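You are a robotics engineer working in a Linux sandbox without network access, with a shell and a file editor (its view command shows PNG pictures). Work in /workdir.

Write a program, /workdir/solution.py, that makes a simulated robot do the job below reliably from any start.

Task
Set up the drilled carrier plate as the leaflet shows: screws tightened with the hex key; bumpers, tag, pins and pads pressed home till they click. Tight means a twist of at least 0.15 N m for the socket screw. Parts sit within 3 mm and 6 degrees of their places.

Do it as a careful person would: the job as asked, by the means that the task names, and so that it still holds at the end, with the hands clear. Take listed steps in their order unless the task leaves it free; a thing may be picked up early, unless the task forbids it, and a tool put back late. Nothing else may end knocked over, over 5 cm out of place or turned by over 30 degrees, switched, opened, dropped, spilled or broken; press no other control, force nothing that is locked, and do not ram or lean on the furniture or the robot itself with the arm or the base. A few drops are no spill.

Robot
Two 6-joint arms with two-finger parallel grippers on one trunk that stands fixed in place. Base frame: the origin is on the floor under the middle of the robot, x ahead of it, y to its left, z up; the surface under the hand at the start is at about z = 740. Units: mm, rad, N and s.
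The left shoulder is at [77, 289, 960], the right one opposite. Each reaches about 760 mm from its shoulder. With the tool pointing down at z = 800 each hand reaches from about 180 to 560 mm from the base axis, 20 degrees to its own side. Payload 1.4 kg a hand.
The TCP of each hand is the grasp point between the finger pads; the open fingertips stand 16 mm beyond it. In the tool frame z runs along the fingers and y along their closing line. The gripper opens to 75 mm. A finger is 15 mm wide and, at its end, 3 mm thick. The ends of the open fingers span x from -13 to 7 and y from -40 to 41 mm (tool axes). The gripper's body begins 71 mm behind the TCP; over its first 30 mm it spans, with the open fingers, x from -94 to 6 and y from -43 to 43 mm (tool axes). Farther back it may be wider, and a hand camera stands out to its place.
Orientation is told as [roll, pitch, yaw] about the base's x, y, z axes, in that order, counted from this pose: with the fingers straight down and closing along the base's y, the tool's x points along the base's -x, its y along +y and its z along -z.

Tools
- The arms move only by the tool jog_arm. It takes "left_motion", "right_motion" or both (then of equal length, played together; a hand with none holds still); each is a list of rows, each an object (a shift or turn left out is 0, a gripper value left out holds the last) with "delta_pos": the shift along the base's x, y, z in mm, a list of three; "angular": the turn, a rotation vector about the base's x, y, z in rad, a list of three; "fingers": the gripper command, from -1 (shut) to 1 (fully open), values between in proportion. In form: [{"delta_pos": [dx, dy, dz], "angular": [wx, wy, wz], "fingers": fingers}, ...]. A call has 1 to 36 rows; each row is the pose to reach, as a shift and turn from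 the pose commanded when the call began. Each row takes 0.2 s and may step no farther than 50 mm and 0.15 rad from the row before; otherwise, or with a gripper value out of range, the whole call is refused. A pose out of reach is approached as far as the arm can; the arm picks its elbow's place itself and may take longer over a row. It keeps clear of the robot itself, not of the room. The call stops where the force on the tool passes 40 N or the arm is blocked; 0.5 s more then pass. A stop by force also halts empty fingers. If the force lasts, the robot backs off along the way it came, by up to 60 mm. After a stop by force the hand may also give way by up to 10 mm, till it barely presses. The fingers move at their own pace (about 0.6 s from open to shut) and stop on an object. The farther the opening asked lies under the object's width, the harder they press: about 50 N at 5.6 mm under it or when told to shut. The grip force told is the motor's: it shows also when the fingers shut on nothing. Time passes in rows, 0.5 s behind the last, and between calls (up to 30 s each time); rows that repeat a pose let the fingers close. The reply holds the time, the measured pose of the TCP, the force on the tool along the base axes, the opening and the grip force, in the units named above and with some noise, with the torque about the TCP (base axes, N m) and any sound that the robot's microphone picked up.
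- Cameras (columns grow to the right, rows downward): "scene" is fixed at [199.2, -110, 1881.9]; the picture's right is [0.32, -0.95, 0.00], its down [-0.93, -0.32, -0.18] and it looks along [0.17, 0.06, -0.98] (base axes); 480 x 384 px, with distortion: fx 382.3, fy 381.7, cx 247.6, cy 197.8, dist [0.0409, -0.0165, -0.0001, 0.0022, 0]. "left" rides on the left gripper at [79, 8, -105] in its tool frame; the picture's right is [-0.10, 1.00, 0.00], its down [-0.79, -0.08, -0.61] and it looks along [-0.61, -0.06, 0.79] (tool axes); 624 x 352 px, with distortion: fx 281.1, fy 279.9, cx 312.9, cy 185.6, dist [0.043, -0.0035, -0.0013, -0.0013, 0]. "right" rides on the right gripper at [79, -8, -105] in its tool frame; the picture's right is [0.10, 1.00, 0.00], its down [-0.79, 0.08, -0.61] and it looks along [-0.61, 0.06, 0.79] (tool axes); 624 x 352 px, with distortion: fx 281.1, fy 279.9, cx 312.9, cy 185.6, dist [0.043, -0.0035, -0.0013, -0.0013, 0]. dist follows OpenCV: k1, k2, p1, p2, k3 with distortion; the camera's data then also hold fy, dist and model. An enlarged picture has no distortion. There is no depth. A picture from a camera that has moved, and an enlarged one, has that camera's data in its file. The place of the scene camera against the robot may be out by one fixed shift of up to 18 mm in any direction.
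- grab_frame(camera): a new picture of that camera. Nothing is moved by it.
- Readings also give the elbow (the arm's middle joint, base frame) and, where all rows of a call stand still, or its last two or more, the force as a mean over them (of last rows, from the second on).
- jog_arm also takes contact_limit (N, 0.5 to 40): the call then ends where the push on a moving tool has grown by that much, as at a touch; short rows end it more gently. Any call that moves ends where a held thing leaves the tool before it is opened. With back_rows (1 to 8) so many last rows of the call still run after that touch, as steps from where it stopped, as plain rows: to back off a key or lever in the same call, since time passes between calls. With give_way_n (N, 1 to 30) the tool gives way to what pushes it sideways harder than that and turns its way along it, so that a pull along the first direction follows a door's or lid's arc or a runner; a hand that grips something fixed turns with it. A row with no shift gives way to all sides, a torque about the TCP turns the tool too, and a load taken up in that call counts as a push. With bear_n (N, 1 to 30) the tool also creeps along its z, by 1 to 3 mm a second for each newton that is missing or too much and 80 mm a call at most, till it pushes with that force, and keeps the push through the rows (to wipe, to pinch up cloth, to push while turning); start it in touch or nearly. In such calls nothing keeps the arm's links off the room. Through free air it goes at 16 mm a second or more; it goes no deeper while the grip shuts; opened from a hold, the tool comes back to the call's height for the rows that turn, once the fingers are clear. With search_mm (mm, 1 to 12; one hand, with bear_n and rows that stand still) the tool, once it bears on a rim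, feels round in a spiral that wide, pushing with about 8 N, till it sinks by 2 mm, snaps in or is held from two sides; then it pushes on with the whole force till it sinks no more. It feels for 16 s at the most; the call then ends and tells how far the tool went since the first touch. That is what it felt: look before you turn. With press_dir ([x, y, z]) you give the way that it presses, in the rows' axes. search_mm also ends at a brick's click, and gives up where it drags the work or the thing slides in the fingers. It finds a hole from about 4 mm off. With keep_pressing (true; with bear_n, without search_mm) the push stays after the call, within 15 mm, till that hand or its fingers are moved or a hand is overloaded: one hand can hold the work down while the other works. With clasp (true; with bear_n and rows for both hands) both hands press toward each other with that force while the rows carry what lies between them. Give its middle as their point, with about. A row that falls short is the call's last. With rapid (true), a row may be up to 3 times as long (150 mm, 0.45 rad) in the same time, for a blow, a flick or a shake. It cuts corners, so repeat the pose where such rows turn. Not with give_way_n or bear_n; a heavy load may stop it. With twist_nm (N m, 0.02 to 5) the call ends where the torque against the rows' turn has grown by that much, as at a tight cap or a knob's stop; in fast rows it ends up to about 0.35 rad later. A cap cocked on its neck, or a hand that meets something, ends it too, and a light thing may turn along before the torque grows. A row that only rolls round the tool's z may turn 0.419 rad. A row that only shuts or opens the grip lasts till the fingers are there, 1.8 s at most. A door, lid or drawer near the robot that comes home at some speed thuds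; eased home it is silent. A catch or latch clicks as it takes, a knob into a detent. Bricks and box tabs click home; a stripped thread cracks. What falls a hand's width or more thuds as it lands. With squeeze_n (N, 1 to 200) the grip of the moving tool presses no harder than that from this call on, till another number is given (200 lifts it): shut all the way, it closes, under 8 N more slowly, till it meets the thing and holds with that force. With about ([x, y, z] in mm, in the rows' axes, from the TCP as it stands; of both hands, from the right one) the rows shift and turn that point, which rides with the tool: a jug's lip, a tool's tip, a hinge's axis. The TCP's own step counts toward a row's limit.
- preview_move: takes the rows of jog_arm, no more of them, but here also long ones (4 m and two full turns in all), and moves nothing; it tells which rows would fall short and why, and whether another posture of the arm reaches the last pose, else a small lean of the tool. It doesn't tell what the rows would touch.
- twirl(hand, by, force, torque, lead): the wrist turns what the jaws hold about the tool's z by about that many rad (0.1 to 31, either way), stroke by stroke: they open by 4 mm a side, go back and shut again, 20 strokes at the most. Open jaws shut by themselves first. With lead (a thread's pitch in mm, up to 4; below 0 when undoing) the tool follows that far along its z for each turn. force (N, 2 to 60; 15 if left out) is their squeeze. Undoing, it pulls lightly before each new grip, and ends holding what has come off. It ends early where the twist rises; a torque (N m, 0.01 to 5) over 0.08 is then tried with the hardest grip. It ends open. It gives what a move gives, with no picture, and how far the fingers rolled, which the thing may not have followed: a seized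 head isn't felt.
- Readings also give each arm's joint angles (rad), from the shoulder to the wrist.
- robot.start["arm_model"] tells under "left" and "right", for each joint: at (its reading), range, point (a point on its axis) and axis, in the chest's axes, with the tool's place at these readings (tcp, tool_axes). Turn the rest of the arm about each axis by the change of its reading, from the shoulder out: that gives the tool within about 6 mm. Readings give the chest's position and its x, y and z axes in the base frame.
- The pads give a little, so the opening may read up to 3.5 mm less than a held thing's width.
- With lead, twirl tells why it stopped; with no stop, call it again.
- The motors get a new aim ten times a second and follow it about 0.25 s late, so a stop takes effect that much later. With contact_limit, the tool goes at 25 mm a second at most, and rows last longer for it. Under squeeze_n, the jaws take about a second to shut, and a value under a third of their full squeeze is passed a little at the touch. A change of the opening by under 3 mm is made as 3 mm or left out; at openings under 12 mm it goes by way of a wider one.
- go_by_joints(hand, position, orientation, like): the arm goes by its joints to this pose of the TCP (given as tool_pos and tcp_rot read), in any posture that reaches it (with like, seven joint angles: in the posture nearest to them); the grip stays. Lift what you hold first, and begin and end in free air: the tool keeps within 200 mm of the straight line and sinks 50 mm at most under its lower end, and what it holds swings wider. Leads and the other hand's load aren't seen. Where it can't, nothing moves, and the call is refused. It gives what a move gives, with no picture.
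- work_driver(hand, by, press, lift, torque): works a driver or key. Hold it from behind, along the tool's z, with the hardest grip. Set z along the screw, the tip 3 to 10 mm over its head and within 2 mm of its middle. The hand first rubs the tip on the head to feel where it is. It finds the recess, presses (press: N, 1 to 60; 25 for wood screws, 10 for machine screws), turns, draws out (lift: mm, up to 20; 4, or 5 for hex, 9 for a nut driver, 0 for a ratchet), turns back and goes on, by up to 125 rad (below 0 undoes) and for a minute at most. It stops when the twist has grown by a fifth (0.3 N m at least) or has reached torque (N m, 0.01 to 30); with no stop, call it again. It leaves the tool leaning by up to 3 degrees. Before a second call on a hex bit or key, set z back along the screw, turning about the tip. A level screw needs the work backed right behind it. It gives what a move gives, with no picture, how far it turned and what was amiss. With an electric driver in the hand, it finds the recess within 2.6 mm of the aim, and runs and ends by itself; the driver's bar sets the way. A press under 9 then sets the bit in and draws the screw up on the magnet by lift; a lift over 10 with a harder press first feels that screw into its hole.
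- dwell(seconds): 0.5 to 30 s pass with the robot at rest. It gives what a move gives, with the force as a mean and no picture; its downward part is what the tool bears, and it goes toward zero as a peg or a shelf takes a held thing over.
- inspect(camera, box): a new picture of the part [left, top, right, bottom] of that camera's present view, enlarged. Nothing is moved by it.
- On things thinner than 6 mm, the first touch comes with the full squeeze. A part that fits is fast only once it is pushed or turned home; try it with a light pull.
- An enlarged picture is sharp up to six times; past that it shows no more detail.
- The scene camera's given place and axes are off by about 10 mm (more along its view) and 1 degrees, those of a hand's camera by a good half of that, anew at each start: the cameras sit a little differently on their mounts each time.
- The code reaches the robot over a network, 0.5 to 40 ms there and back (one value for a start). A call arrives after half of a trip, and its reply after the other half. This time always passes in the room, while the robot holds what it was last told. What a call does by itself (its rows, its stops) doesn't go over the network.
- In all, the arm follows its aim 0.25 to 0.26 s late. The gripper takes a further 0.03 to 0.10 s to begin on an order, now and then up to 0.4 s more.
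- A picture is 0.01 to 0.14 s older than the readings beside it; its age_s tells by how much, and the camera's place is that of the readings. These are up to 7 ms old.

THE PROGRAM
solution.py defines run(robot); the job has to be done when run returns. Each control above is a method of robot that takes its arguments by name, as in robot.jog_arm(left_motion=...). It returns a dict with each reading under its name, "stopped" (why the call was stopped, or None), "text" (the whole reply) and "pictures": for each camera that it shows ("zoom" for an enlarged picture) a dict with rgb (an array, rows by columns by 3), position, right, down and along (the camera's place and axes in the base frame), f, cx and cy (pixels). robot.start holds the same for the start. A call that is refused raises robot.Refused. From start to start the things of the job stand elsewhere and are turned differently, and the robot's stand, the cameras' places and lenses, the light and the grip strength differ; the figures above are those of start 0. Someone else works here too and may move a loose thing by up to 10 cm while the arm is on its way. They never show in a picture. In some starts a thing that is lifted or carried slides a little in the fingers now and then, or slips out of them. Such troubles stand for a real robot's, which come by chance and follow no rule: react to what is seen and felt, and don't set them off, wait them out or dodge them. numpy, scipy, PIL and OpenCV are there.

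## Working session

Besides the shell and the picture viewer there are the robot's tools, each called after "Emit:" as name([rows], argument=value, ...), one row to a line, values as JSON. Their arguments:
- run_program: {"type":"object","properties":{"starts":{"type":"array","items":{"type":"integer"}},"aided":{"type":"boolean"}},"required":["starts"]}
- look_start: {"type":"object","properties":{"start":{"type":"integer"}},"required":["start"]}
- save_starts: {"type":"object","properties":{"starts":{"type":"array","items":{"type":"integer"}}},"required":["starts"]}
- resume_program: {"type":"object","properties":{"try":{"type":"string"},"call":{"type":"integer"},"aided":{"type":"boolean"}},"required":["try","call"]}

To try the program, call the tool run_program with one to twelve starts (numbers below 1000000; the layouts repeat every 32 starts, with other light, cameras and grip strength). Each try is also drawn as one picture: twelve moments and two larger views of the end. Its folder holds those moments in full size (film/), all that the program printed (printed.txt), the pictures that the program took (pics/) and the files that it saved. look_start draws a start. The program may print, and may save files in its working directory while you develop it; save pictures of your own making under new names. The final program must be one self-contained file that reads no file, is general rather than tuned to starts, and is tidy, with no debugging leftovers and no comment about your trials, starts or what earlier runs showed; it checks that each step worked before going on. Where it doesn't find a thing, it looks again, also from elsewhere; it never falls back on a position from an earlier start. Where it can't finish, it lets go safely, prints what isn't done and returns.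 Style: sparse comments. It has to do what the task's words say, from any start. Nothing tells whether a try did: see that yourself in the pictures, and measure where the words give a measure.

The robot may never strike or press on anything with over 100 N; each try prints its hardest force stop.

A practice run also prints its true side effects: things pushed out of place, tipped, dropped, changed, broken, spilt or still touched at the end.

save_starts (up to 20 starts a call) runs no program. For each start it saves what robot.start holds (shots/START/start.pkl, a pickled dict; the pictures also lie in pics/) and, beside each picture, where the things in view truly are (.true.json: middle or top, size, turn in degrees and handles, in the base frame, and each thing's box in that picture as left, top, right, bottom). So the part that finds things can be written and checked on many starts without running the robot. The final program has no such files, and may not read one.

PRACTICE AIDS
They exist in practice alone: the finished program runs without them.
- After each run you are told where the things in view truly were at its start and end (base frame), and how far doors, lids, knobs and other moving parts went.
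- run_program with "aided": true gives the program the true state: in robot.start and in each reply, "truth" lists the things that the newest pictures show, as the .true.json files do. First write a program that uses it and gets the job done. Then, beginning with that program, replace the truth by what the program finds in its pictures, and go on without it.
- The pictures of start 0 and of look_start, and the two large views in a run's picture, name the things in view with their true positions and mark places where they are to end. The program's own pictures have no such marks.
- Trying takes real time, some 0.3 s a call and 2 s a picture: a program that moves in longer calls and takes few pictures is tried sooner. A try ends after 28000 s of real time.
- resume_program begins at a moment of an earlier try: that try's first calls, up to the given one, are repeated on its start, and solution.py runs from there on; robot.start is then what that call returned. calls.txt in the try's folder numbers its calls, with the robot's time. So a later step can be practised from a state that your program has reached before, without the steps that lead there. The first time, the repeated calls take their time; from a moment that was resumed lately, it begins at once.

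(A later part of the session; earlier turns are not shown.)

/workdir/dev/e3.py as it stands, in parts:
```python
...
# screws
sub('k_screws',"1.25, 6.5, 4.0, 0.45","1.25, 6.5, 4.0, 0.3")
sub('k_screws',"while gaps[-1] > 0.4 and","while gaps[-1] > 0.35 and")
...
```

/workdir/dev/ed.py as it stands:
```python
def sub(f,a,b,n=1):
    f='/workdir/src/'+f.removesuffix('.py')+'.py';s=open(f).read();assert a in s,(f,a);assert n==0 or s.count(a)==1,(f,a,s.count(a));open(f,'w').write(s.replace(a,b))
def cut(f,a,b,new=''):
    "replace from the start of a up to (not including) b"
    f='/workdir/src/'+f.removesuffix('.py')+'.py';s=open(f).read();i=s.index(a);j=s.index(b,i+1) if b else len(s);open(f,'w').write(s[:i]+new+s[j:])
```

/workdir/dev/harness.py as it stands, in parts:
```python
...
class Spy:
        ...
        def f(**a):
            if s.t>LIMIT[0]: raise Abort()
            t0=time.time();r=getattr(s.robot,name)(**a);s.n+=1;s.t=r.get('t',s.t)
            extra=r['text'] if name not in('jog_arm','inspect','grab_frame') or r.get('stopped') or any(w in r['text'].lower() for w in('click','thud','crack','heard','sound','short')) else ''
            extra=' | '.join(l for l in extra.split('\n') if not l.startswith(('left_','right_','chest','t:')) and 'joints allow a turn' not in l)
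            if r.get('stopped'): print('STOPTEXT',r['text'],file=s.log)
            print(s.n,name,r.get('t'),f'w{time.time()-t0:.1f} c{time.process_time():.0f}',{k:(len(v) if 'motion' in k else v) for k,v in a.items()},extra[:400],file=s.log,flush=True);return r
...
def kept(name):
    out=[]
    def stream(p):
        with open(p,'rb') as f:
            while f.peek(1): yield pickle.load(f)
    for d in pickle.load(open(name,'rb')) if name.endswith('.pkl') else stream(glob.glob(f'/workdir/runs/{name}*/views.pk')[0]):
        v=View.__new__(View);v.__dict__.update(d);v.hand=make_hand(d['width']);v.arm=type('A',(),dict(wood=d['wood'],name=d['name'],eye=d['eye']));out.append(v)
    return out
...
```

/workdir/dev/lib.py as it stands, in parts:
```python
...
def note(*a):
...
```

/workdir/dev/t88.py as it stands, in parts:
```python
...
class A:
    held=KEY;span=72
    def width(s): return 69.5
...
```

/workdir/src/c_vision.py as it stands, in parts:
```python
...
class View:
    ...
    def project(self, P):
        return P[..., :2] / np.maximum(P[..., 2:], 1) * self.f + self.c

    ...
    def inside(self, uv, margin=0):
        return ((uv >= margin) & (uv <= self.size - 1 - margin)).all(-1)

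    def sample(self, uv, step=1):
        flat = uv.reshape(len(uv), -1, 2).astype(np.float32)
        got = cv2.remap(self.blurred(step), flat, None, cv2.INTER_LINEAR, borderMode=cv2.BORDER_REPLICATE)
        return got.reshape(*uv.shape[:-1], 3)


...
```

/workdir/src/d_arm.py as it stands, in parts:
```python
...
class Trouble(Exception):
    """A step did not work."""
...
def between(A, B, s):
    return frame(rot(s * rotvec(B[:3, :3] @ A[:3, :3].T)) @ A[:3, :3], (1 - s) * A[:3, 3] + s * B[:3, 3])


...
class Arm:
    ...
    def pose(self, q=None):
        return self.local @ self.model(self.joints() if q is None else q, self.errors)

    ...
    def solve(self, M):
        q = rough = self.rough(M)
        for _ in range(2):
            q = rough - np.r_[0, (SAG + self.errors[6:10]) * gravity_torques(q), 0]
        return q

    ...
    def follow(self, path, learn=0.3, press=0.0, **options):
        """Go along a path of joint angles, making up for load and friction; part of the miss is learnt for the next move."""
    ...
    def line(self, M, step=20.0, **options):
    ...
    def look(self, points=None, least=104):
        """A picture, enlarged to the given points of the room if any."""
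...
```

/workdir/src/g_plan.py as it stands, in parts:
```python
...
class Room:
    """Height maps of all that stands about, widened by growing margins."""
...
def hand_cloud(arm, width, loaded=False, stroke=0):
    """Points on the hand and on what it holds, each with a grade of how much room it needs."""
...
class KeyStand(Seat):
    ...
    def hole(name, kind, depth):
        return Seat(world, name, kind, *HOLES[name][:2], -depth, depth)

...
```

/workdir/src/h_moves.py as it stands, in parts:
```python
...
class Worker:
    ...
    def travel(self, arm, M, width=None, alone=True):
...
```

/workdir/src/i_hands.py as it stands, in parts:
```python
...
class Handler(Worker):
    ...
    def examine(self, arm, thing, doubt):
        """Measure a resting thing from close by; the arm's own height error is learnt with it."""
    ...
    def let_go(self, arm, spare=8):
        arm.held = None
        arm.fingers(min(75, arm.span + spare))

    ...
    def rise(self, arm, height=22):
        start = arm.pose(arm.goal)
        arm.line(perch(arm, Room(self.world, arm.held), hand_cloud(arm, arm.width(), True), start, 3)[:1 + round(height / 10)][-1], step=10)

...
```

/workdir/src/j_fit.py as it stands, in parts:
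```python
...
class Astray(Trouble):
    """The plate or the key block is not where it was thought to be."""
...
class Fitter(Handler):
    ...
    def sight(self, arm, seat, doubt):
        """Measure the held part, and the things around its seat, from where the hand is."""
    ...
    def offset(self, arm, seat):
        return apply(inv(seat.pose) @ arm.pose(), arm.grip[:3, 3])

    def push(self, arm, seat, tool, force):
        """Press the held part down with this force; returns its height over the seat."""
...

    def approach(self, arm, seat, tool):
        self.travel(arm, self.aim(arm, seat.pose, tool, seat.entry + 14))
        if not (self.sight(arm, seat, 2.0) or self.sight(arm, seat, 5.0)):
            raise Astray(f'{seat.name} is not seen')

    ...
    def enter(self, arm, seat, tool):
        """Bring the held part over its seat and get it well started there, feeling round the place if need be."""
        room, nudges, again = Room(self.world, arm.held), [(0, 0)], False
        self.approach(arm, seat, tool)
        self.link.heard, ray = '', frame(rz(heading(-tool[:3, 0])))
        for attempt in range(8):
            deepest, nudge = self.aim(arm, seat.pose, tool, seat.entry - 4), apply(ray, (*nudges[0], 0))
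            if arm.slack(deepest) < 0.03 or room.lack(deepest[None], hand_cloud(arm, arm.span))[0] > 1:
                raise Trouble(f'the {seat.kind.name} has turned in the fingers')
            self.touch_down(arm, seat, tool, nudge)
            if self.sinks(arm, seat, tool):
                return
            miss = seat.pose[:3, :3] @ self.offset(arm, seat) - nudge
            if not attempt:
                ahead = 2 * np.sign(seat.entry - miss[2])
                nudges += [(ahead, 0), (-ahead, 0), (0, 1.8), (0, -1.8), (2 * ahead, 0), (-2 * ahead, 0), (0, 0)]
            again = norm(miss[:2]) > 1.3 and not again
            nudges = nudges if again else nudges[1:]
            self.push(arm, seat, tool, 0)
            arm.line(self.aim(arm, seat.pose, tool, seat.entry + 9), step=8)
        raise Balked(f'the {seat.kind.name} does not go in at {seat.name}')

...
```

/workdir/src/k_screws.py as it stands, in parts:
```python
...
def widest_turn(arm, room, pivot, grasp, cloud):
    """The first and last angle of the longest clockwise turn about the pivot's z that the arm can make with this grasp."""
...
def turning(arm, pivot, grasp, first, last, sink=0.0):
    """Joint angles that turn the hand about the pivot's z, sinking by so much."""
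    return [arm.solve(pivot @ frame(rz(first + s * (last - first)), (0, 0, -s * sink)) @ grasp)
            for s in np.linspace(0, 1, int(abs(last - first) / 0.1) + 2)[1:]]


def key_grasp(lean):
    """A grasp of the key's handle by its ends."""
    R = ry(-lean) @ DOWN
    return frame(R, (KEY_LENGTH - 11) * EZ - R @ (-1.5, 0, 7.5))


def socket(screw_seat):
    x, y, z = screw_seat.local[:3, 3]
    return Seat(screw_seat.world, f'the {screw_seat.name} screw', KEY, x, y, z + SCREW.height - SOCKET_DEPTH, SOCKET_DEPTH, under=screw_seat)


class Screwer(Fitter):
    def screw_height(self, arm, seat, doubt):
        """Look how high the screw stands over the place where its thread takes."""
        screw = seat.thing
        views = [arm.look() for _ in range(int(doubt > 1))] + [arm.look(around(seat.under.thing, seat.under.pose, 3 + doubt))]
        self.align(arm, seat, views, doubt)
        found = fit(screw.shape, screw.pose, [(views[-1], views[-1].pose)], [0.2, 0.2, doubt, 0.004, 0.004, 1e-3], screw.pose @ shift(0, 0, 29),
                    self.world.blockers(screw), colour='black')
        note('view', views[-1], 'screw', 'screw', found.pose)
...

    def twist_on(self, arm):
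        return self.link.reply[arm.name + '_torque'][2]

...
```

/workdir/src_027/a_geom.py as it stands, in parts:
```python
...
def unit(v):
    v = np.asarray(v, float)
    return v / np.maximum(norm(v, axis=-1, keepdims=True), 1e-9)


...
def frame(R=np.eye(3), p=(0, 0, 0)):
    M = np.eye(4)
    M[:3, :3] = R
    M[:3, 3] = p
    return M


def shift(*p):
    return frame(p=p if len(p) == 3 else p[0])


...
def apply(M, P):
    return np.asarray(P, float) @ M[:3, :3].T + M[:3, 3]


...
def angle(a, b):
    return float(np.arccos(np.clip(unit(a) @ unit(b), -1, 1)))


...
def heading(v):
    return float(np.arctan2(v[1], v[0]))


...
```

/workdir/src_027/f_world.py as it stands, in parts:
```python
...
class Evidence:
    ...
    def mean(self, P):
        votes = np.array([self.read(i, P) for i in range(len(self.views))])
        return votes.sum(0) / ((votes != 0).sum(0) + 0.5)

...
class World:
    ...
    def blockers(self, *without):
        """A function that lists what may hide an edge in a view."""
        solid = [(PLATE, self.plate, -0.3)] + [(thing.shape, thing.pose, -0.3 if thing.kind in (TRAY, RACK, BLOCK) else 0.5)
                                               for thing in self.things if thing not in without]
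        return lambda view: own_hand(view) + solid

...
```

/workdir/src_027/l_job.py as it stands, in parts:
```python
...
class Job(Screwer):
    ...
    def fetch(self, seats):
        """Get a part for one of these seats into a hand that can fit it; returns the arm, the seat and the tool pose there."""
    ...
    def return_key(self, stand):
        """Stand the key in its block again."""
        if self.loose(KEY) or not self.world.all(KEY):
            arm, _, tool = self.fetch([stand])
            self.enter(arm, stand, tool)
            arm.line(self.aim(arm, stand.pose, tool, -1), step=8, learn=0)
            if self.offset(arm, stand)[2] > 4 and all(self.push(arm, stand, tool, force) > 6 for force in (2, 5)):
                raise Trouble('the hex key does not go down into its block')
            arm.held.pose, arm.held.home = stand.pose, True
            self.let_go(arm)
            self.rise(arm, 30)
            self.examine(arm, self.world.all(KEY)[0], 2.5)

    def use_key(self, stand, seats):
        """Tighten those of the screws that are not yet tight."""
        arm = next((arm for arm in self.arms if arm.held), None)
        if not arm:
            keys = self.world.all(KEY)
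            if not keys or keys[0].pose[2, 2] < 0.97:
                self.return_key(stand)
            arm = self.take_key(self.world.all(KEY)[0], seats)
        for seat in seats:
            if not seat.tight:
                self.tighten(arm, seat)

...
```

View /workdir/v/a.png

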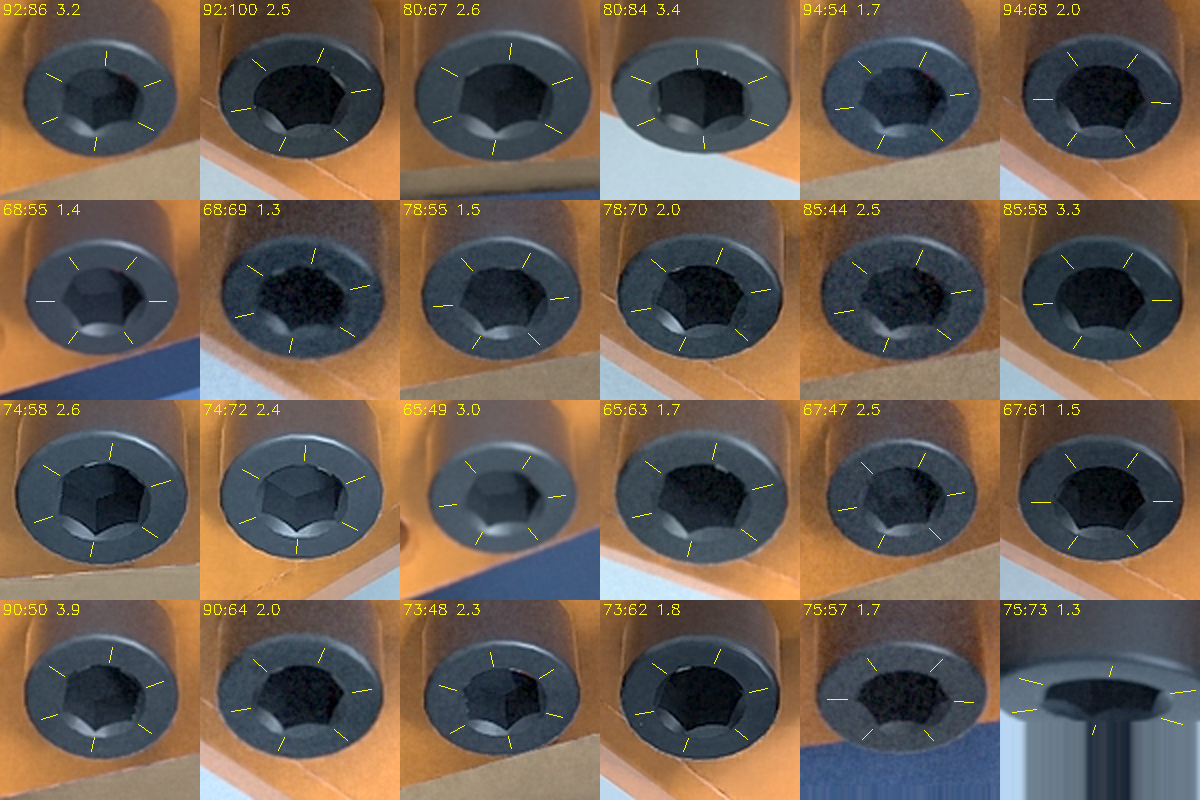

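```bash
cd /workdir/dev; export OMP_NUM_THREADS=1 OPENBLAS_NUM_THREADS=1; sed -i "s/held=KEY;span=72/held=type('T',(),dict(kind=KEY,shape=KEY.shape));span=72/" t88.py; python t88.py 92 80 94 68 78 85 74 65 67 90 73 75 | sed 's/  */ /g'
```

```text
== 92 39
104 h0.73 [ 1.4 0.3 -0.5] [ 1.4 -0.7 -0.5]
105 h0.73 [ 2.3 0.5 -0.8] t0.43/42/0.41 [ 0.6 -1.3 -0.7] | 107 h0.73 [ 2.3 0.5 -0.8] t0.37/42/0.34 [-0.5 -1.3 -0.7]
109 h0.72 [ 2.2 0.6 -0.9] t0.59/42/0.57 [ 0.2 -1.3 -0.8] | 111 h0.69 [ 2.2 0.6 -0.9] t0.48/42/0.47 [ 0. -1.2 -0.8]
113 h0.68 [ 2.2 0.6 -0.9] t0.78/42/0.78 [-0.1 -1.2 -0.8] | 115 h0.69 [ 2.2 0.6 -1. ] t0.63/42/0.62 [-0.2 -1.2 -0.9]

== 80 39
92 h0.64 [-0.5 -0.1 0.9] [-0.5 -0. 0.9]
93 h0.67 [ 0.7 -0. 0.6] t0.56/42/0.53 [-1. 2.2 0.6] | 95 h0.64 [1. 0. 0.4] t0.82/42/0.80 [-0.9 2.2 0.5]
97 h0.62 [1.1 0.1 0.4] t0.38/42/0.36 [-1.6 2.2 0.4] | 99 h0.63 [1.2 0.1 0.4] t0.67/42/0.66 [-1.4 2.1 0.4]
101 h0.63 [1.2 0.2 0.3] t0.63/42/0.62 [-1.5 2. 0.4] | 103 h0.65 [1.3 0.2 0.2] t0.65/42/0.64 [-1.6 1.9 0.3]
119 h0.68 [ 0.5 0.2 -0.2] t0.78/57/0.78 [-2.3 1.4 -0.2]
121 h0.67 [ 0.3 0.2 -0.3] t0.80/57/0.80 [-2.4 1.4 -0.2] | 
== 94 33
72 h0.74 [0.8 0. 1.1] [ 0.8 -0. 1.1]
73 h0.88S [ -0.2 0. -19.9] t0.65/42/0.65 [ 0.3 -0.1 -19.9] | 75 h0.87 [ -0.2 0. -19.9] t0.50/42/0.50 [ 0.3 -0.1 -19.9]
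77 h0.88 [ -0.3 0. -20. ] t0.41/42/0.41 [ 0.2 -0.1 -20. ] | 79 h0.88 [ -0.3 0. -20. ] t0.57/42/0.57 [ 0.1 -0.1 -20. ]
81 h0.88 [ -0.4 0. -20. ] t0.43/42/0.42 [ -0.1 -0.1 -20. ] | 83 h0.88 [ -0.5 0. -20. ] t0.46/42/0.46 [ -0.3 -0.1 -20. ]
99 h0.88 [ -1. 0. -20.2] t0.51/40/0.51 [ -1.3 -0. -20.2]
101 h0.88 [ -1.1 0. -20.2] t0.46/39/0.46 [ -1.4 -0. -20.2] | 
== 68 39
73 h0.75 [ 1.5 -0.5 1.9] [ 1.5 -0.4 1.9]
74 h0.72 [ 2.4 -0.5 1.7] t0.66/42/0.65 [1.1 0.2 1.7] | 76 h0.70 [ 2.4 -0.5 1.6] t0.82/42/0.82 [1.1 0.2 1.7]
78 h0.70 [ 2.4 -0.5 1.6] t0.84/42/0.83 [0.9 0.2 1.6] | 80 h0.71 [ 2.4 -0.5 1.5] t0.84/42/0.83 [0.7 0.2 1.5]
82 h0.71 [ 2.3 -0.5 1.4] t0.84/42/0.83 [0.5 0.2 1.4] | 84 h0.71 [ 2.2 -0.4 1.3] t0.80/42/0.80 [0.3 0.2 1.4]
100 h0.70 [ 1.7 -0.5 1. ] t0.78/42/0.78 [-1.3 0.2 1.1]
102 h0.71 [ 1.7 -0.5 0.9] t0.28/42/-0.03 [-1.2 0.1 1. ] | 
== 78 39
74 h0.72 [ 0.9 0.3 -0.3] [ 0.9 -0.8 -0.3]
75 h0.74 [ 1.3 0.4 -0.4] t0.45/42/0.43 [-0.1 -1.4 -0.4] | 77 h0.73 [ 1.3 0.5 -0.4] t0.45/42/0.44 [-0.2 -1.4 -0.4]
79 h0.65 [ 0.9 0.5 -2.5] t0.49/42/0.45 [ 1.8 -0.2 -2.5] | 81 h0.69 [ 1.2 0.5 -2.6] t0.68/42/0.67 [ 2. -0.3 -2.6]
83 h0.70 [ 1.4 0.5 -2.8] t0.63/42/0.62 [ 1.8 -0.3 -2.8] | 85 h0.67 [ 1.5 0.6 -2.8] t0.27/42/-0.04 [ 2. 0.1 -2.8]

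== 85 39
62 h0.73 [1.6 0.1 2.2] [1.6 1.8 2.2]
63 h0.73 [2.6 0.3 1.9] t0.53/57/0.51 [1.4 1.7 1.9] | 65 h0.73 [2.7 0.3 1.9] t0.72/57/0.71 [1.3 1.7 1.9]
67 h0.74 [2.7 0.4 1.8] t0.51/57/0.50 [1.1 1.7 1.9] | 69 h0.73 [2.7 0.4 1.8] t0.82/57/0.82 [1. 1.7 1.9]
71 h0.72 [2.7 0.5 1.8] t0.78/57/0.77 [0.8 1.6 1.8] | 73 h0.68 [2.6 0.5 1.8] t0.36/57/0.09 [0.8 1.7 1.8]

== 74 10
90 h0.91 [ 4.1 -0. 0.8] [4.1 0.3 0.8]
91 h0.86 [4.3 0. 0.9] t0.75/42/0.73 [5.2 1.7 0.9] | 93 h0.81 [4.4 0.1 0.8] t0.85/42/0.84 [5.3 1.7 0.8]
95 h0.82S [ 3.5 0.2 -2.9] t0.71/42/0.70 [ 4.5 0.2 -2.9] | 97 h0.83 [ 3.5 0.2 -2.9] t0.86/42/0.86 [ 4.5 0.2 -2.9]
99 h0.92 [ 3.7 0.1 -3.2] t0.47/42/0.21 [ 4.7 0.4 -3.2] | 101 h0.92 [ 3.9 0.1 -3.3] t0.57/42/0.28 [ 4.8 0.1 -3.3]

== 65 45
67 h0.76 [ 0.8 -0.4 0.2] [ 0.8 -0.4 0.2]
68 h0.66 [ 2.1 -0.4 0. ] t0.69/36/0.66 [-0.2 0.3 0.1] | 70 h0.65 [ 2. -0.4 0. ] t0.82/25/0.74 [-4.1 0.5 0.2]
72 h0.62 [ 1.6 -0.3 0. ] t0.57/24/0.54 [-4.4 0.5 0.2] | 74 h0.63 [ 1.3 -0.3 0.1] t0.60/24/0.57 [-4.5 0.5 0.2]
76 h0.62 [ 1.2 -0.3 0.1] t0.58/24/0.55 [-4.6 0.5 0.2] | 78 h0.61 [ 1. -0.3 0. ] t0.57/24/0.54 [-4.6 0.5 0.2]
94 h0.72 [ 1. -0.3 -0.1] t0.57/29/0.27 [-2.1 0.4 -0. ]
96 h0.74 [ 1. -0.3 -0.1] t0.55/28/0.26 [-2.3 0.3 -0. ] | 
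== 67 45
65 h0.66 [-1. -0.9 -0.6] [-1. -0.2 -0.6]
66 h0.71 [-1.1 -0.7 -0.8] t0.39/27/0.39 [-1.5 -0.1 -0.8] | 68 h0.69 [-1.3 -0.7 -0.8] t0.37/27/0.36 [-2. -0. -0.8]
70 h0.67 [-1.6 -0.7 -0.8] t0.43/24/0.40 [-2.6 -0.1 -0.8] | 72 h0.67 [-1.7 -0.8 -1. ] t0.41/24/0.39 [-3.1 -0.1 -1. ]
74 h0.69 [-1.9 -0.8 -1.1] t0.38/30/0.32 [-0.3 -0.2 -1.1] | 76 h0.72 [-2. -0.9 -1.2] t0.39/27/0.38 [-1. -0.2 -1.2]
92 h0.70S [-5.1 -0.1 -5.2] t0.29/15/0.11 [-5. -0.4 -5.2]
94 h0.69 [-5.1 -0. -5.2] t0.49/12/0.17 [-5. -0.3 -5.2] | 
== 90 39
68 h0.70 [1.5 0.3 0.1] [1.5 0.4 0.1]
69 h0.74 [ 2.1 0.5 -0.1] t0.56/42/0.55 [ 0.5 0. -0.1] | 71 h0.72 [ 2.1 0.6 -0.1] t0.70/42/0.70 [ 0.6 0. -0.1]
73 h0.73 [ 2. 0.6 -0.2] t0.59/42/0.58 [ 0.3 0. -0.1] | 75 h0.72 [ 2. 0.6 -0.2] t0.74/42/0.73 [ 0.3 0. -0.2]
77 h0.73 [ 2. 0.6 -0.2] t0.66/41/0.65 [ 0.1 0.1 -0.2] | 79 h0.73 [ 1.9 0.7 -0.3] t0.73/39/0.72 [-0. 0.1 -0.2]
95 h0.72 [-0.5 0.1 -9.3] t0.56/29/0.53 [ 5.9 -0.3 -9.1]
97 h0.71 [-0.6 0.1 -9.4] t0.59/23/0.51 [ 4.3 -0.2 -9.2] | 
== 73 18
66 h0.95 [-0.3 0. 1.4] [-0.3 -1. 1.5]
67 h0.89 [0.1 0. 1.3] t0.45/42/0.44 [ 0.7 -1.5 1.3] | 69 h0.87 [0.1 0. 1.3] t0.75/42/0.75 [ 0.7 -1.5 1.3]
71 h0.89 [0.2 0. 1.2] t0.59/42/0.59 [ 0.7 -1.4 1.2] | 73 h0.88 [0.2 0. 1.2] t0.58/42/0.58 [ 0.6 -1.4 1.2]
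75 h0.88 [0.1 0. 1.2] t0.52/42/0.52 [ 0.5 -1.3 1.2] | 77 h0.90 [0.1 0. 1.2] t0.36/42/0.36 [ 0.5 -1.3 1.3]
93 h0.92 [-0.1 -0. 1.3] t0.59/42/0.29 [-0.8 -1.1 1.3]
95 h0.93 [-0.2 -0. 1.3] t0.37/42/0.07 [-0.9 -1.1 1.3] | 
== 75 45
77 h0.77 [ 0.6 -0.3 0.3] [ 0.6 -0.3 0.3]
78 h0.76 [ 1.4 -0.3 0.2] t0.81/29/0.76 [-3. 0.4 0.3] | 80 h0.83 [ 1.1 -0.3 0.2] t0.89/27/0.88 [-3.9 0.5 0.3]
82 h0.70 [ 0.6 -0.3 0.2] t0.58/26/0.57 [-4.6 0.5 0.4] | 84 h0.73 [ 0.2 -0.3 0.3] t0.58/26/0.57 [-4.9 0.5 0.4]
86 h0.83 [ 0.1 -0.3 0.2] t0.50/25/0.31 [-4.9 0.5 0.4] | 88 h0.82 [-0.1 -0.3 0.3] t0.49/26/0.18 [-5.1 0.2 0.5]
```

View /workdir/v/a.png

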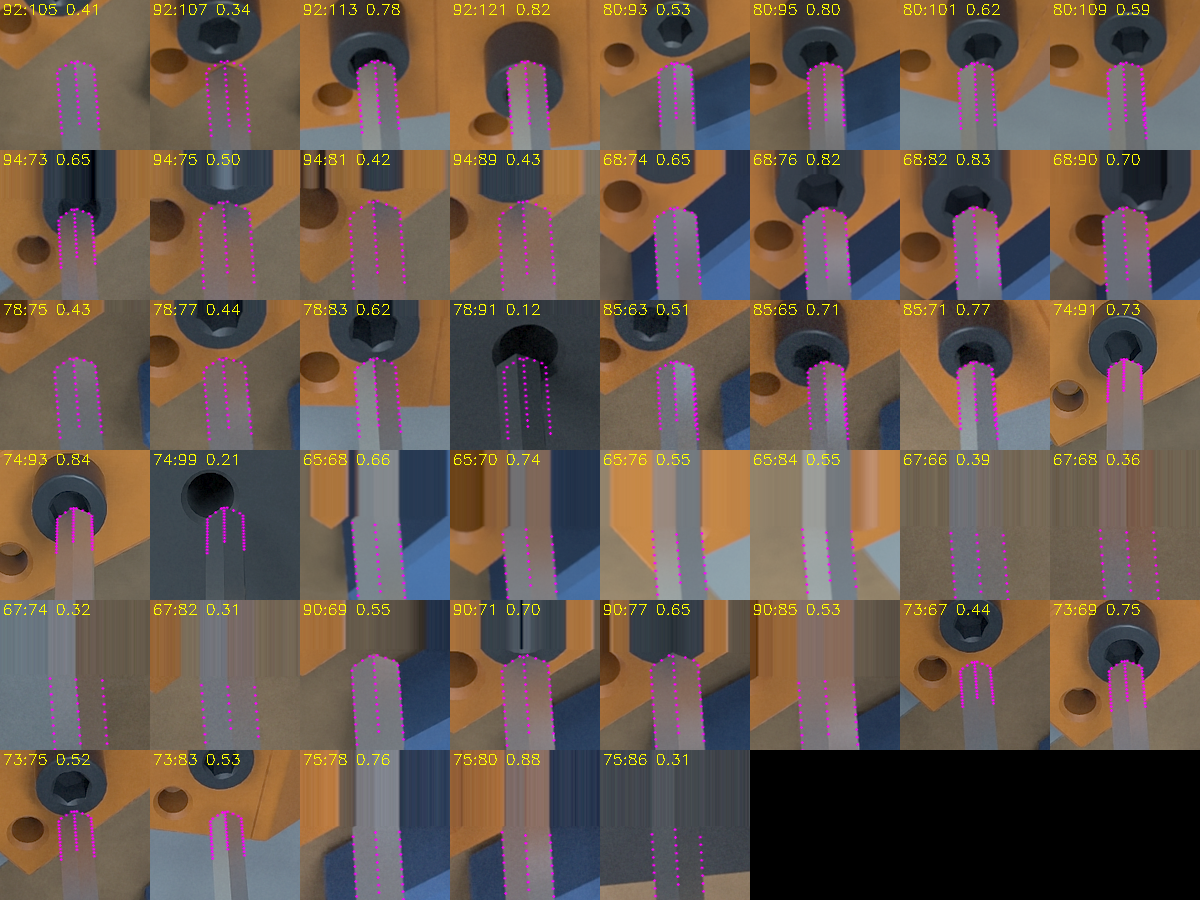

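```bash
cd /workdir/dev; export OMP_NUM_THREADS=1 OPENBLAS_NUM_THREADS=1; cat > e2.py <<'E'
from ed import *
cut('k_screws','def key_grasp(lean):','def socket(screw_seat)','''def key_grasp(lean):
    """A grasp of the key's handle by its ends; a leaning hand holds it deeper, which keeps the tip in view."""
    R = ry(-lean) @ DOWN
    return frame(R, (KEY_LENGTH - 11 - 21 * lean ** 2) * EZ - R @ (-1.5, 0, 7.5))


def key_tool(arm, seat, turn, place):
    return seat.pose @ frame(rz(turn), place) @ inv(arm.grip)


def corner_angle(view, top):
    """The angle, about the middle of this head's top, of a corner of its socket: the dark reaches farthest out there."""
    ring = np.c_[np.cos(np.arange(120) * np.pi / 60), np.sin(np.arange(120) * np.pi / 60), np.zeros(120)]
    points = np.linspace(2.95, 3.45, 6)[:, None, None] * ring - 0.3 * EZ
    light = np.log(view.sample(view.project(apply(inv(view.pose) @ top, points))).mean((0, 2)) + 8)
    return -np.angle(-np.fft.rfft(light)[6]) / 6


''')
cut('k_screws','    def twist_on(self, arm):',None,'''    def socket_angle(self, arm, seat):
        screw = seat.under
        view = arm.look(apply(screw.pose, box(-9, 9, -9, 9, 25, 33)))
        found = fit(SCREW.shape, screw.pose, [(view, view.pose)], [0.4, 0.4, 0.4, 1e-3, 1e-3, 1e-3], screw.pose @ shift(0, 0, 29),
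                    self.world.blockers(screw.thing, arm.held), colour='black')
        note('view', view, 'socket', 'screw', found.pose)
        note('socket', found.score, np.degrees(corner_angle(view, found.pose @ shift(0, 0, SCREW.height))) % 60)
        return corner_angle(view, found.pose @ shift(0, 0, SCREW.height))

    def land_key(self, arm, seat, turn, aim, wiggle):
        """Set the tip down, always coming from the same side so that the joints' play tells alike, and wiggle it under a light push."""
        up, down = aim + (seat.entry + 4.5) * EZ, aim + (seat.entry - 1.5) * EZ
        aside = 4 * np.cross(EZ, unit(apply(inv(seat.pose), arm.base)))
        lifted = self.offset(arm, seat) * (1, 1, 0) + up * EZ
        arm.follow([arm.solve(key_tool(arm, seat, turn, place)) for place in (lifted, up + aside, up)], learn=0, step=5, rest=2)
        note('hover', self.offset(arm, seat), aim)
        arm.line(key_tool(arm, seat, turn, down), learn=0, step=3)
        note('touch', self.offset(arm, seat))
        arm.follow([arm.solve(key_tool(arm, seat, turn + step, down)) for step in (0, wiggle, -wiggle, 0)], learn=0, press=3, turn=0.08, step=6, rest=2)
        note('wiggled', self.offset(arm, seat))

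    def peck(self, arm, seat, turn, rim, spread, wiggle):
        """Get the key's tip into its hole. It first lands on the rim: where it rests on top, a picture tells exactly where it is."""
        def sight_line():
            return unit(self.offset(arm, seat) - (inv(seat.pose) @ arm.pose() @ arm.eye)[:3, 3])

        goals = [rim * EY, 0 * EY, 0 * EY] + [spread * (1 + 0.6 * (i // 6)) * rz(2.1 * i + i // 3) @ EX for i in range(12)]
        goals, lead = [rz(heading(sight_line())) @ goal for goal in goals], np.zeros(3)
        for attempt in range(12):
            self.land_key(arm, seat, turn, goals[0] + lead, wiggle)
            place = self.offset(arm, seat)
            if place[2] < seat.entry - (2.2 if attempt else 3.5) and norm(place[:2]) < 4:
                return True
            lead = lead - 0.8 * np.clip(place - goals[0], -3, 3) * (1, 1, 0)
            self.sight(arm, seat, 1.0)
            slide = sight_line() * np.clip(seat.entry - self.offset(arm, seat)[2], -4, 4) / sight_line()[2]
            arm.grip = shift((inv(arm.pose()) @ seat.pose)[:3, :3] @ slide) @ arm.grip
            note('peck', attempt, goals[0], self.offset(arm, seat), 'slide', slide)
            if not attempt or norm((self.offset(arm, seat) - goals[0])[:2]) < 0.6 * spread:
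                goals = goals[1:]
        return False

    def twist_on(self, arm):
        return self.link.reply[arm.name + '_torque'][2]

    def move_key(self, arm, seat, turn, place, press):
        """Turn the key about its shaft to this angle, with its tip going to this place."""
        start = inv(seat.pose) @ arm.pose(arm.goal) @ arm.grip
        start[:3, 3] = self.offset(arm, seat)
        path = [arm.solve(seat.pose @ between(start, frame(rz(turn), place), s) @ inv(arm.grip)) for s in (1 / 3, 2 / 3, 1)]
        arm.follow(path, learn=0, press=press, turn=0.1, rest=2)
        note('turn', np.degrees(turn), self.offset(arm, seat), np.array(place), np.array(self.link.reply[arm.name + '_torque']), np.array(self.link.reply[arm.name + '_wrist_force']), self.link.heard)

    def turn_key(self, arm, seat, turn, last):
        """Turn the key till the screw is tight or the arm can go no farther; returns the angle reached, and whether it is tight."""
        firm = 0
        for _ in range(40):
            place, torque = self.offset(arm, seat), self.twist_on(arm)
            firm = (firm + 1) * (torque > TIGHT - 0.03 * (firm > 0))
            if firm > 1 or turn <= last - 0.04 * (torque > 0.18) or place[2] > seat.entry - 1.2:
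                break
            turn -= np.clip((TIGHT + 0.08 - torque) / 1.3, 0.02, min(0.26, max(turn - last, 0.05)))
            self.move_key(arm, seat, turn, place * (0.8, 0.8, 1), 4)
        return turn, firm > 1

    def draw_key(self, arm, seat, turn):
        """Ease the key back till it is slack in the socket, and lift it out; returns the angle it is left at."""
        for count, pull in enumerate((0, 1, 2, 2, 3, 3, 4, 4, 5, 6, 7, 8, 10, 12)):
            place = self.offset(arm, seat)
            if place[2] > seat.entry + 1.5:
                break
            turn += np.clip(self.twist_on(arm) / 4, -0.03, 0.06) + 0.02 * (-1) ** count * (count > 2)
            self.move_key(arm, seat, turn, place * (0.8, 0.8, 1) + 2.5 * EZ, -pull)
        arm.line(key_tool(arm, seat, turn, (seat.entry + 14) * EZ), step=6, learn=0)
        note('out', self.offset(arm, seat))
        return turn

    def tighten(self, arm, screw_seat):
        """Set the key in the screw and turn it, setting it again as often as needed, till the twist is high enough."""
        seat, misses = socket(screw_seat), 0
        first, last = widest_turn(arm, Room(self.world, arm.held), seat.pose, inv(arm.grip), hand_cloud(arm, 72))
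        first = min(first, (first + last) / 2 + 1.3) + 0.04
        note('tighten', np.degrees([first, last]))
        above = shift(0, 0, seat.entry + 14) @ seat.pose
        self.travel(arm, above @ frame(rz(first)) @ inv(arm.grip))
        for _ in range(10):
            self.get_bearings(arm, seat)
            turn = first - (first - self.socket_angle(arm, seat)) % (np.pi / 3)
            arm.follow(turning(arm, above, inv(arm.grip), first, turn))
            if self.peck(arm, seat, turn, 3.5, 0.9 + 0.3 * misses, 0.1 + 0.1 * misses):
                turn, screw_seat.tight = self.turn_key(arm, seat, turn, last)
            else:
                misses += 1
            turn = self.draw_key(arm, seat, turn)
            if screw_seat.tight:
                self.sight(arm, seat, 2.0)
                return
            if misses > 2:
                break
            arm.follow(turning(arm, above, inv(arm.grip), turn, first))
        raise Trouble(f'the key does not get {seat.name} tight')

    def stand_key(self, arm, stand):
        """Lower the key into its block and let it go."""
        self.travel(arm, key_tool(arm, stand, 0, (stand.entry + 14) * EZ))
        self.get_bearings(arm, stand)
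        if not self.peck(arm, stand, 0, 8, 1.6, 0.05):
            arm.line(key_tool(arm, stand, 0, (stand.entry + 14) * EZ), step=6, learn=0)
            raise Astray('the hex key does not find the hole in its block')
        place = self.offset(arm, stand) * (1, 1, 0)
        for press in (0, 1, 2):
            arm.line(key_tool(arm, stand, 0.05 * (-1) ** press * press, place), step=6, learn=0, press=press)
            note('lowered', self.offset(arm, stand))
            if self.offset(arm, stand)[2] < 5:
                break
        if self.offset(arm, stand)[2] > 15:
            raise Trouble('the hex key does not go down into its block')
        key = arm.held
        key.pose, key.home = shift(0, 0, -self.offset(arm, stand)[2]) @ arm.pose() @ arm.grip, True
        self.let_go(arm)
        self.rise(arm, 30)
        self.examine(arm, key, 4.0)
''')
sub('j_fit','''    def approach(self, arm, seat, tool):
        self.travel(arm, self.aim(arm, seat.pose, tool, seat.entry + 14))
        if not''','''    def get_bearings(self, arm, seat):
        if not''')
sub('j_fit',"        self.approach(arm, seat, tool)\n","        self.travel(arm, self.aim(arm, seat.pose, tool, seat.entry + 14))\n        self.get_bearings(arm, seat)\n")
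cut('l_job',"            arm, _, tool = self.fetch([stand])","    def use_key(","            self.stand_key(self.fetch([stand])[0], stand)\n\n")
E
python e2.py; cat > t89.py <<'E'
from harness import *
for r in map(int,sys.argv[1:]):
    vs=kept(f'027_start{r}');idx=[i for i,v in enumerate(vs) if v.info[0]=='screw']
    last=[i for i,j in zip(idx,idx[1:]+[None]) if j is None or norm((vs[i].info[2]-vs[j].info[2])[:3,3])>50]
    print(r,[round(np.degrees(corner_angle(vs[i],vs[i].info[2]@shift(0,0,33)))%60) for i in last],end=' ');done=[0,0]
    for i,v in enumerate(vs):
        if v.info[:2]==('held','hex key') and vs[i+1].info[0]=='wide':
            P=vs[i+1].info[2]
            for k,s in enumerate(last):
                M=vs[s].info[2];top=apply(M,(0,0,33));uv=v.project(apply(inv(vs[i+1].pose),top))
                if v.inside(uv,25) and done[k]<2:
                    v.pose=vs[i+1].pose;f=fit(SCREW.shape,M,[(v,v.pose)],[.4,.4,.4,1e-3,1e-3,1e-3],M@shift(0,0,29),colour='black');done[k]+=1
                    d=top-v.pose[:3,3]
                    print(f'| {k}: {np.degrees(corner_angle(v,f.pose@shift(0,0,33)))%60:.0f} s{f.score:.2f} px{v.f[0]/norm(d):.1f} ob{np.degrees(angle(d,-EZ)):.0f}',end=' ')
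    print()
E
python t89.py 92 80 94 68 78 85 74 65 67 90 73 75
```

```text
92 [32, 11] | 0: 38 s0.66 px5.6 ob51 | 0: 7 s0.59 px5.4 ob50 | 1: 15 s0.56 px5.3 ob50 | 1: 21 s0.62 px5.3 ob49 
80 [24, 0] | 0: 23 s0.68 px4.5 ob44 | 0: 23 s0.55 px5.0 ob49 | 1: 59 s0.54 px5.0 ob50 | 1: 59 s0.57 px4.9 ob49 
94 [0, 51] 
68 [28, 44] | 0: 46 s0.55 px5.9 ob46 | 0: 34 s0.58 px5.9 ob46 
78 [34, 38] | 1: 15 s0.65 px6.0 ob48 
85 [45, 57] | 0: 46 s0.70 px4.9 ob47 | 0: 31 s0.56 px5.0 ob48 | 1: 35 s0.54 px5.0 ob49 | 1: 39 s0.56 px5.0 ob48 
74 [28, 47] | 0: 26 s0.45 px4.9 ob25 | 0: 48 s0.44 px5.4 ob28 | 1: 47 s0.48 px4.7 ob26 | 1: 30 s0.45 px5.5 ob27 
65 [42, 47] 
67 [36, 26] 
90 [50, 57] 
73 [24, 51] | 0: 28 s0.51 px4.5 ob34 | 0: 41 s0.42 px5.2 ob36 | 1: 47 s0.54 px4.7 ob35 | 1: 49 s0.47 px5.5 ob38 
75 [32, 43] 
```

```bash
cd /workdir; sed -n 120,264p src/f_world.py
```

```text
        return z

    def inside(self, P):
        """How far the points lie inside the bench's edge."""
        P, corners = apply(inv(self.bench.pose), P)[..., :2], self.bench.kind.corners[:, :2]
        return np.minimum(P - corners.min(0), corners.max(0) - P).min(-1)

    def over_hole(self, kind, point):
        holes = [apply(thing.pose, (x, y, 0)) for thing in self.all(RACK) for x, y, _ in RACK_HOLES]
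        return any(norm((hole - point)[:2]) < 18 for hole in (holes if kind is not KEY else [thing.middle() for thing in self.all(BLOCK)]))

    def blind(self, view, colour, known):
        """The pixels that say nothing about a loose thing of this colour."""
        mask = view.outline(view.hand, view.tool, 1.5)
        if self.bench and colour != 'red':
            mask |= ~view.outline(self.bench.shape, self.bench.pose)
        if colour in ('steel', 'pale', 'red', 'wood'):
            mask |= view.outline(PLATE, self.plate, 4)
        for thing in known:
            if thing.kind in (LEAFLET, KEY) or thing.kind.colour == colour or {thing.kind.colour, colour} == {'black', 'steel'}:
                mask |= view.outline(thing.shape, thing.pose, 6 if thing.kind is LEAFLET else 2.5)
        return mask

    def blockers(self, *without):
        """A function that lists what may hide an edge in a view."""
        solid = [(PLATE, self.plate, -0.3)] + [(thing.shape, thing.pose, -0.3 if thing.kind in (TRAY, RACK, BLOCK) else 0.5)
                                               for thing in self.things if thing not in without]
        return lambda view: own_hand(view) + solid

    def refine(self, kind, pose, views, doubt, free=False):
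        """Fit a resting thing's edges to the views; the doubt is that of its place on the floor."""
        middle = apply(pose, kind.shape.middle)
        turn = 1e-3 if kind.round and abs(pose[2, 2]) > 0.999 else 0.1
        sigma = [doubt] * 3 + [0.15] * 3 if free else [doubt, doubt, 0.05, 1e-3, 1e-3, turn]
        return fit(kind.shape, pose, [(view, view.pose) for view in views], sigma, shift(middle), self.blockers(), colour=kind.colour)

    def find_fixture(self, views, kind):
        evidence, spots = Evidence(self, views, kind.colour, self.things), self.grid(22).reshape(-1, 3)
        z = TABLE + kind.height / 2
        spots = spots[np.argsort(-evidence.mean(spots * (1, 1, 0) + (0, 0, min(z, TABLE + 30))))[:len(spots) // 5]]
        x = np.c_[spots[:, :2], np.tile((z, heading(self.plate[:3, 0]), 0), (len(spots), 1))]
        x = x[np.argmax(evidence.rate(kind, x, range(0, len(views), 2))[0])]
        gain, area, x = evidence.search(kind, x, (15, 15, 0, 0.25, 0), range(len(views)), 8)
        if gain < 0.35 * area or area < 2000:
            return []
        chosen = [views[i] for i in evidence.near(x[:3] * (1, 1, 0) + (-70 * (kind is LEAFLET), 0, TABLE), 8)]
        rough = max((self.refine(kind, pose_of(kind, x) @ shift(back, 0, 0), chosen, 12 if back else 5)
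                     for back in ((20, 40, 60) if kind is LEAFLET else (0,))), key=lambda found: found.score)
        return [Thing(kind, self.refine(kind, rough.pose, chosen, 2).pose)]

    def guesses(self, evidence, kind, seed):
        """The ways in which such a thing may rest near the seed, by the colours."""
        chosen, options = evidence.near(seed), []
        floors = np.unique(self.floor(seed + box(-9, 9, -9, 9, 0, 0)))
        for tilt in kind.rests:
            lift = -((kind.corners - kind.shape.middle) @ ry(tilt)[2]).min()
            for z in floors if tilt or not kind.stub or not self.over_hole(kind, seed) else [floors.max() - kind.stub]:
                turn = 0 if kind.round and np.sin(tilt) < 0.01 else 2
                reach = 6 + 0.3 * kind.height * np.sin(tilt)
                found = evidence.search(kind, np.r_[seed[:2], z + lift, 0, tilt], (reach, reach, 0, turn, 0), chosen, 4, 30 + 50 * turn)
                for flip in np.arange(0, 6, np.pi / (2 if kind is GUIDE else 1))[:4 if turn else 1] if found[0] > 0.05 * found[1] else ():
                    options.append(Guess(kind, chosen, *evidence.search(kind, found[2] + (0, 0, 0, flip, 0), (3, 3, 0, 0.1 * turn, 0), chosen, 4, 30)))
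        best = max(options, key=lambda guess: guess.gain, default=None)
        if best and kind.stub > 12 and kind is not KEY and best.gain < 0.7 * best.area:
            options.append(Guess(kind, chosen, *evidence.search(kind, np.r_[best.x[:4], 0.9], (8, 8, 6, 2, 0.5), chosen, 9, 150)))
        return options

    def judge(self, evidence, guesses):
        """The guess whose edges and colours fit best."""
        top = max([guess.gain for guess in guesses], default=0)
        rivals = sorted((guess for guess in guesses if guess.gain > max(0.62 * top, 0.2 * guess.area)), key=lambda guess: -guess.gain)[:6]
        for guess in rivals:
            usual = guess.x[4] in guess.kind.rests
            found = self.refine(guess.kind, guess.pose, [evidence.views[i] for i in guess.chosen[:4]], 2.5, not usual)
            sunk = 0 if usual else TABLE - apply(found.pose, guess.kind.corners)[:, 2].min()
            guess.pose, guess.edges = shift(0, 0, max(sunk, 0)) @ found.pose, found.score
            guess.worth = (0.1 + found.score) * np.sqrt(guess.gain) * (1 if guess.x[4] == guess.kind.rests[0] else 0.93 if usual else 0.85)
        return max(rivals, key=lambda guess: guess.worth, default=None)

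    def detect(self, views, kinds):
        """Add the things of these kinds, all of one colour, that the views show for sure; returns the doubtful finds."""
        evidence, grid, doubtful = Evidence(self, views, kinds[0].colour, self.things), self.grid(4), []
        grid[..., 2] = self.floor(grid)
        heights = (8, 57) if KEY in kinds else (5, 16)
        heat = cv2.GaussianBlur(np.max([evidence.mean(grid + (0, 0, z)) for z in heights], axis=0).astype(np.float32), (0, 0), 0.7)
        for _ in range(6 * sum(kind.count for kind in kinds) + 4):
            peak, wanted = np.unravel_index(np.argmax(heat), heat.shape), [kind for kind in kinds if kind in self.missing()]
            if heat[peak] < -0.3 or not wanted:
                break
            heat[norm(grid[..., :2] - grid[peak][:2], axis=2) < 22] = -1
            if evidence.mean(grid[peak] + np.outer(heights, EZ)).max() > -0.2:
                best = self.judge(evidence, [guess for kind in wanted for guess in self.guesses(evidence, kind, grid[peak])])
                if best and best.area > 0.1 * min(len(views), 3) * norm(best.kind.painted.skin[1], axis=1).sum():
                    thing = Thing(best.kind, best.pose, best.gain / best.area, best.edges)
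                    if thing.sure and not self.clashes(thing):
                        self.things.append(thing)
                        evidence.explain(thing)
                    else:
                        doubtful.append(thing)
        return doubtful

    def in_rack(self, views, kind):
        """Finds of such a thing standing or leaning in the holes of the rack."""
        evidence, found, radius = Evidence(self, views, kind.colour, self.things), [], kind.corners[kind.corners[:, 2] < 5, 0].max()
        for rack, (x, y, bore) in itertools.product(self.all(RACK), RACK_HOLES):
            pose, lean = rack.pose @ shift(x, y, RACK.height - kind.stub), 0.08 * (bore - radius) if kind is SCREW else 0.04
            chosen = evidence.near(apply(pose, kind.shape.middle), 4)
            if bore > radius and chosen:
                for doubt in (1, 0.3):
                    best = fit(kind.shape, pose, [(views[i], views[i].pose) for i in chosen], doubt * np.array([1.5, 1.5, 0.5, lean, lean, 1e-3]),
                               shift(apply(pose, 7 * EZ)), self.blockers(), colour=kind.colour)
                    pose = best.pose
                axis = pose[:3, 2]
                gain, area = evidence.rate(kind, np.r_[apply(pose, kind.shape.middle), heading(axis), angle(axis, EZ)][None], chosen)
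                found.append(Thing(kind, pose, max(gain[0] / (area[0] + 1), 0.35 * (kind.colour == 'steel')), best.score * (best.count > 40)))
        return found

    def clashes(self, thing):
        points = apply(thing.pose, thing.kind.cloud)
        return any(other.shape.distance(apply(inv(other.pose), points)).min() < -1.5 or norm(other.middle() - thing.middle()) < 10
                   for other in self.all(*PARTS) if norm(other.middle() - thing.middle()) < 90)

    def coverage(self, view, P):
        uv = view.project(apply(inv(view.pose), P))
        shown = view.inside(uv, 8)
        shown[shown] = ~view.outline(view.hand, view.tool, 3)[tuple(np.int32(uv[shown]).T[::-1])]
        for thing in self.all(LEAFLET, BLOCK):
            shown &= ~thing.shape.hides(apply(inv(thing.pose), view.pose[:3, 3]), apply(inv(thing.pose), P), 5)
        return shown * np.minimum(1.5, (330 / norm(P - view.pose[:3, 3], axis=1)) ** 2)

    def missing(self):
        return [kind for kind in (KEY, *PARTS) for _ in range(kind.count - len(self.all(kind)))]

    def find_missing(self, views):
        doubtful = []
        for colour in ('red', 'orange', 'green', 'brass', 'black', 'steel'):
            kinds = [kind for kind in dict.fromkeys(self.missing()) if kind.colour == colour]
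            doubtful += self.detect(views, kinds) if kinds else []
        for kind in dict.fromkeys(self.missing()):
            doubtful += self.in_rack(views, kind) if kind.stub and kind is not KEY else []
        note('doubtful', [(t.kind.name, t.middle().round(), round(t.fill, 2), round(t.edges, 2)) for t in doubtful if t.edges > 0.2])
        for thing in sorted(doubtful, key=lambda thing: -3 * thing.edges - thing.fill):
            haunted = not thing.sure and any(ghost.kind is thing.kind and norm(ghost.middle() - thing.middle()) < 15 for ghost in self.ghosts)
            if thing.kind in self.missing() and thing.fill > 0.1 and 3 * thing.edges + thing.fill > 1.1 and not haunted and not self.clashes(thing):
                self.things.append(thing)
```

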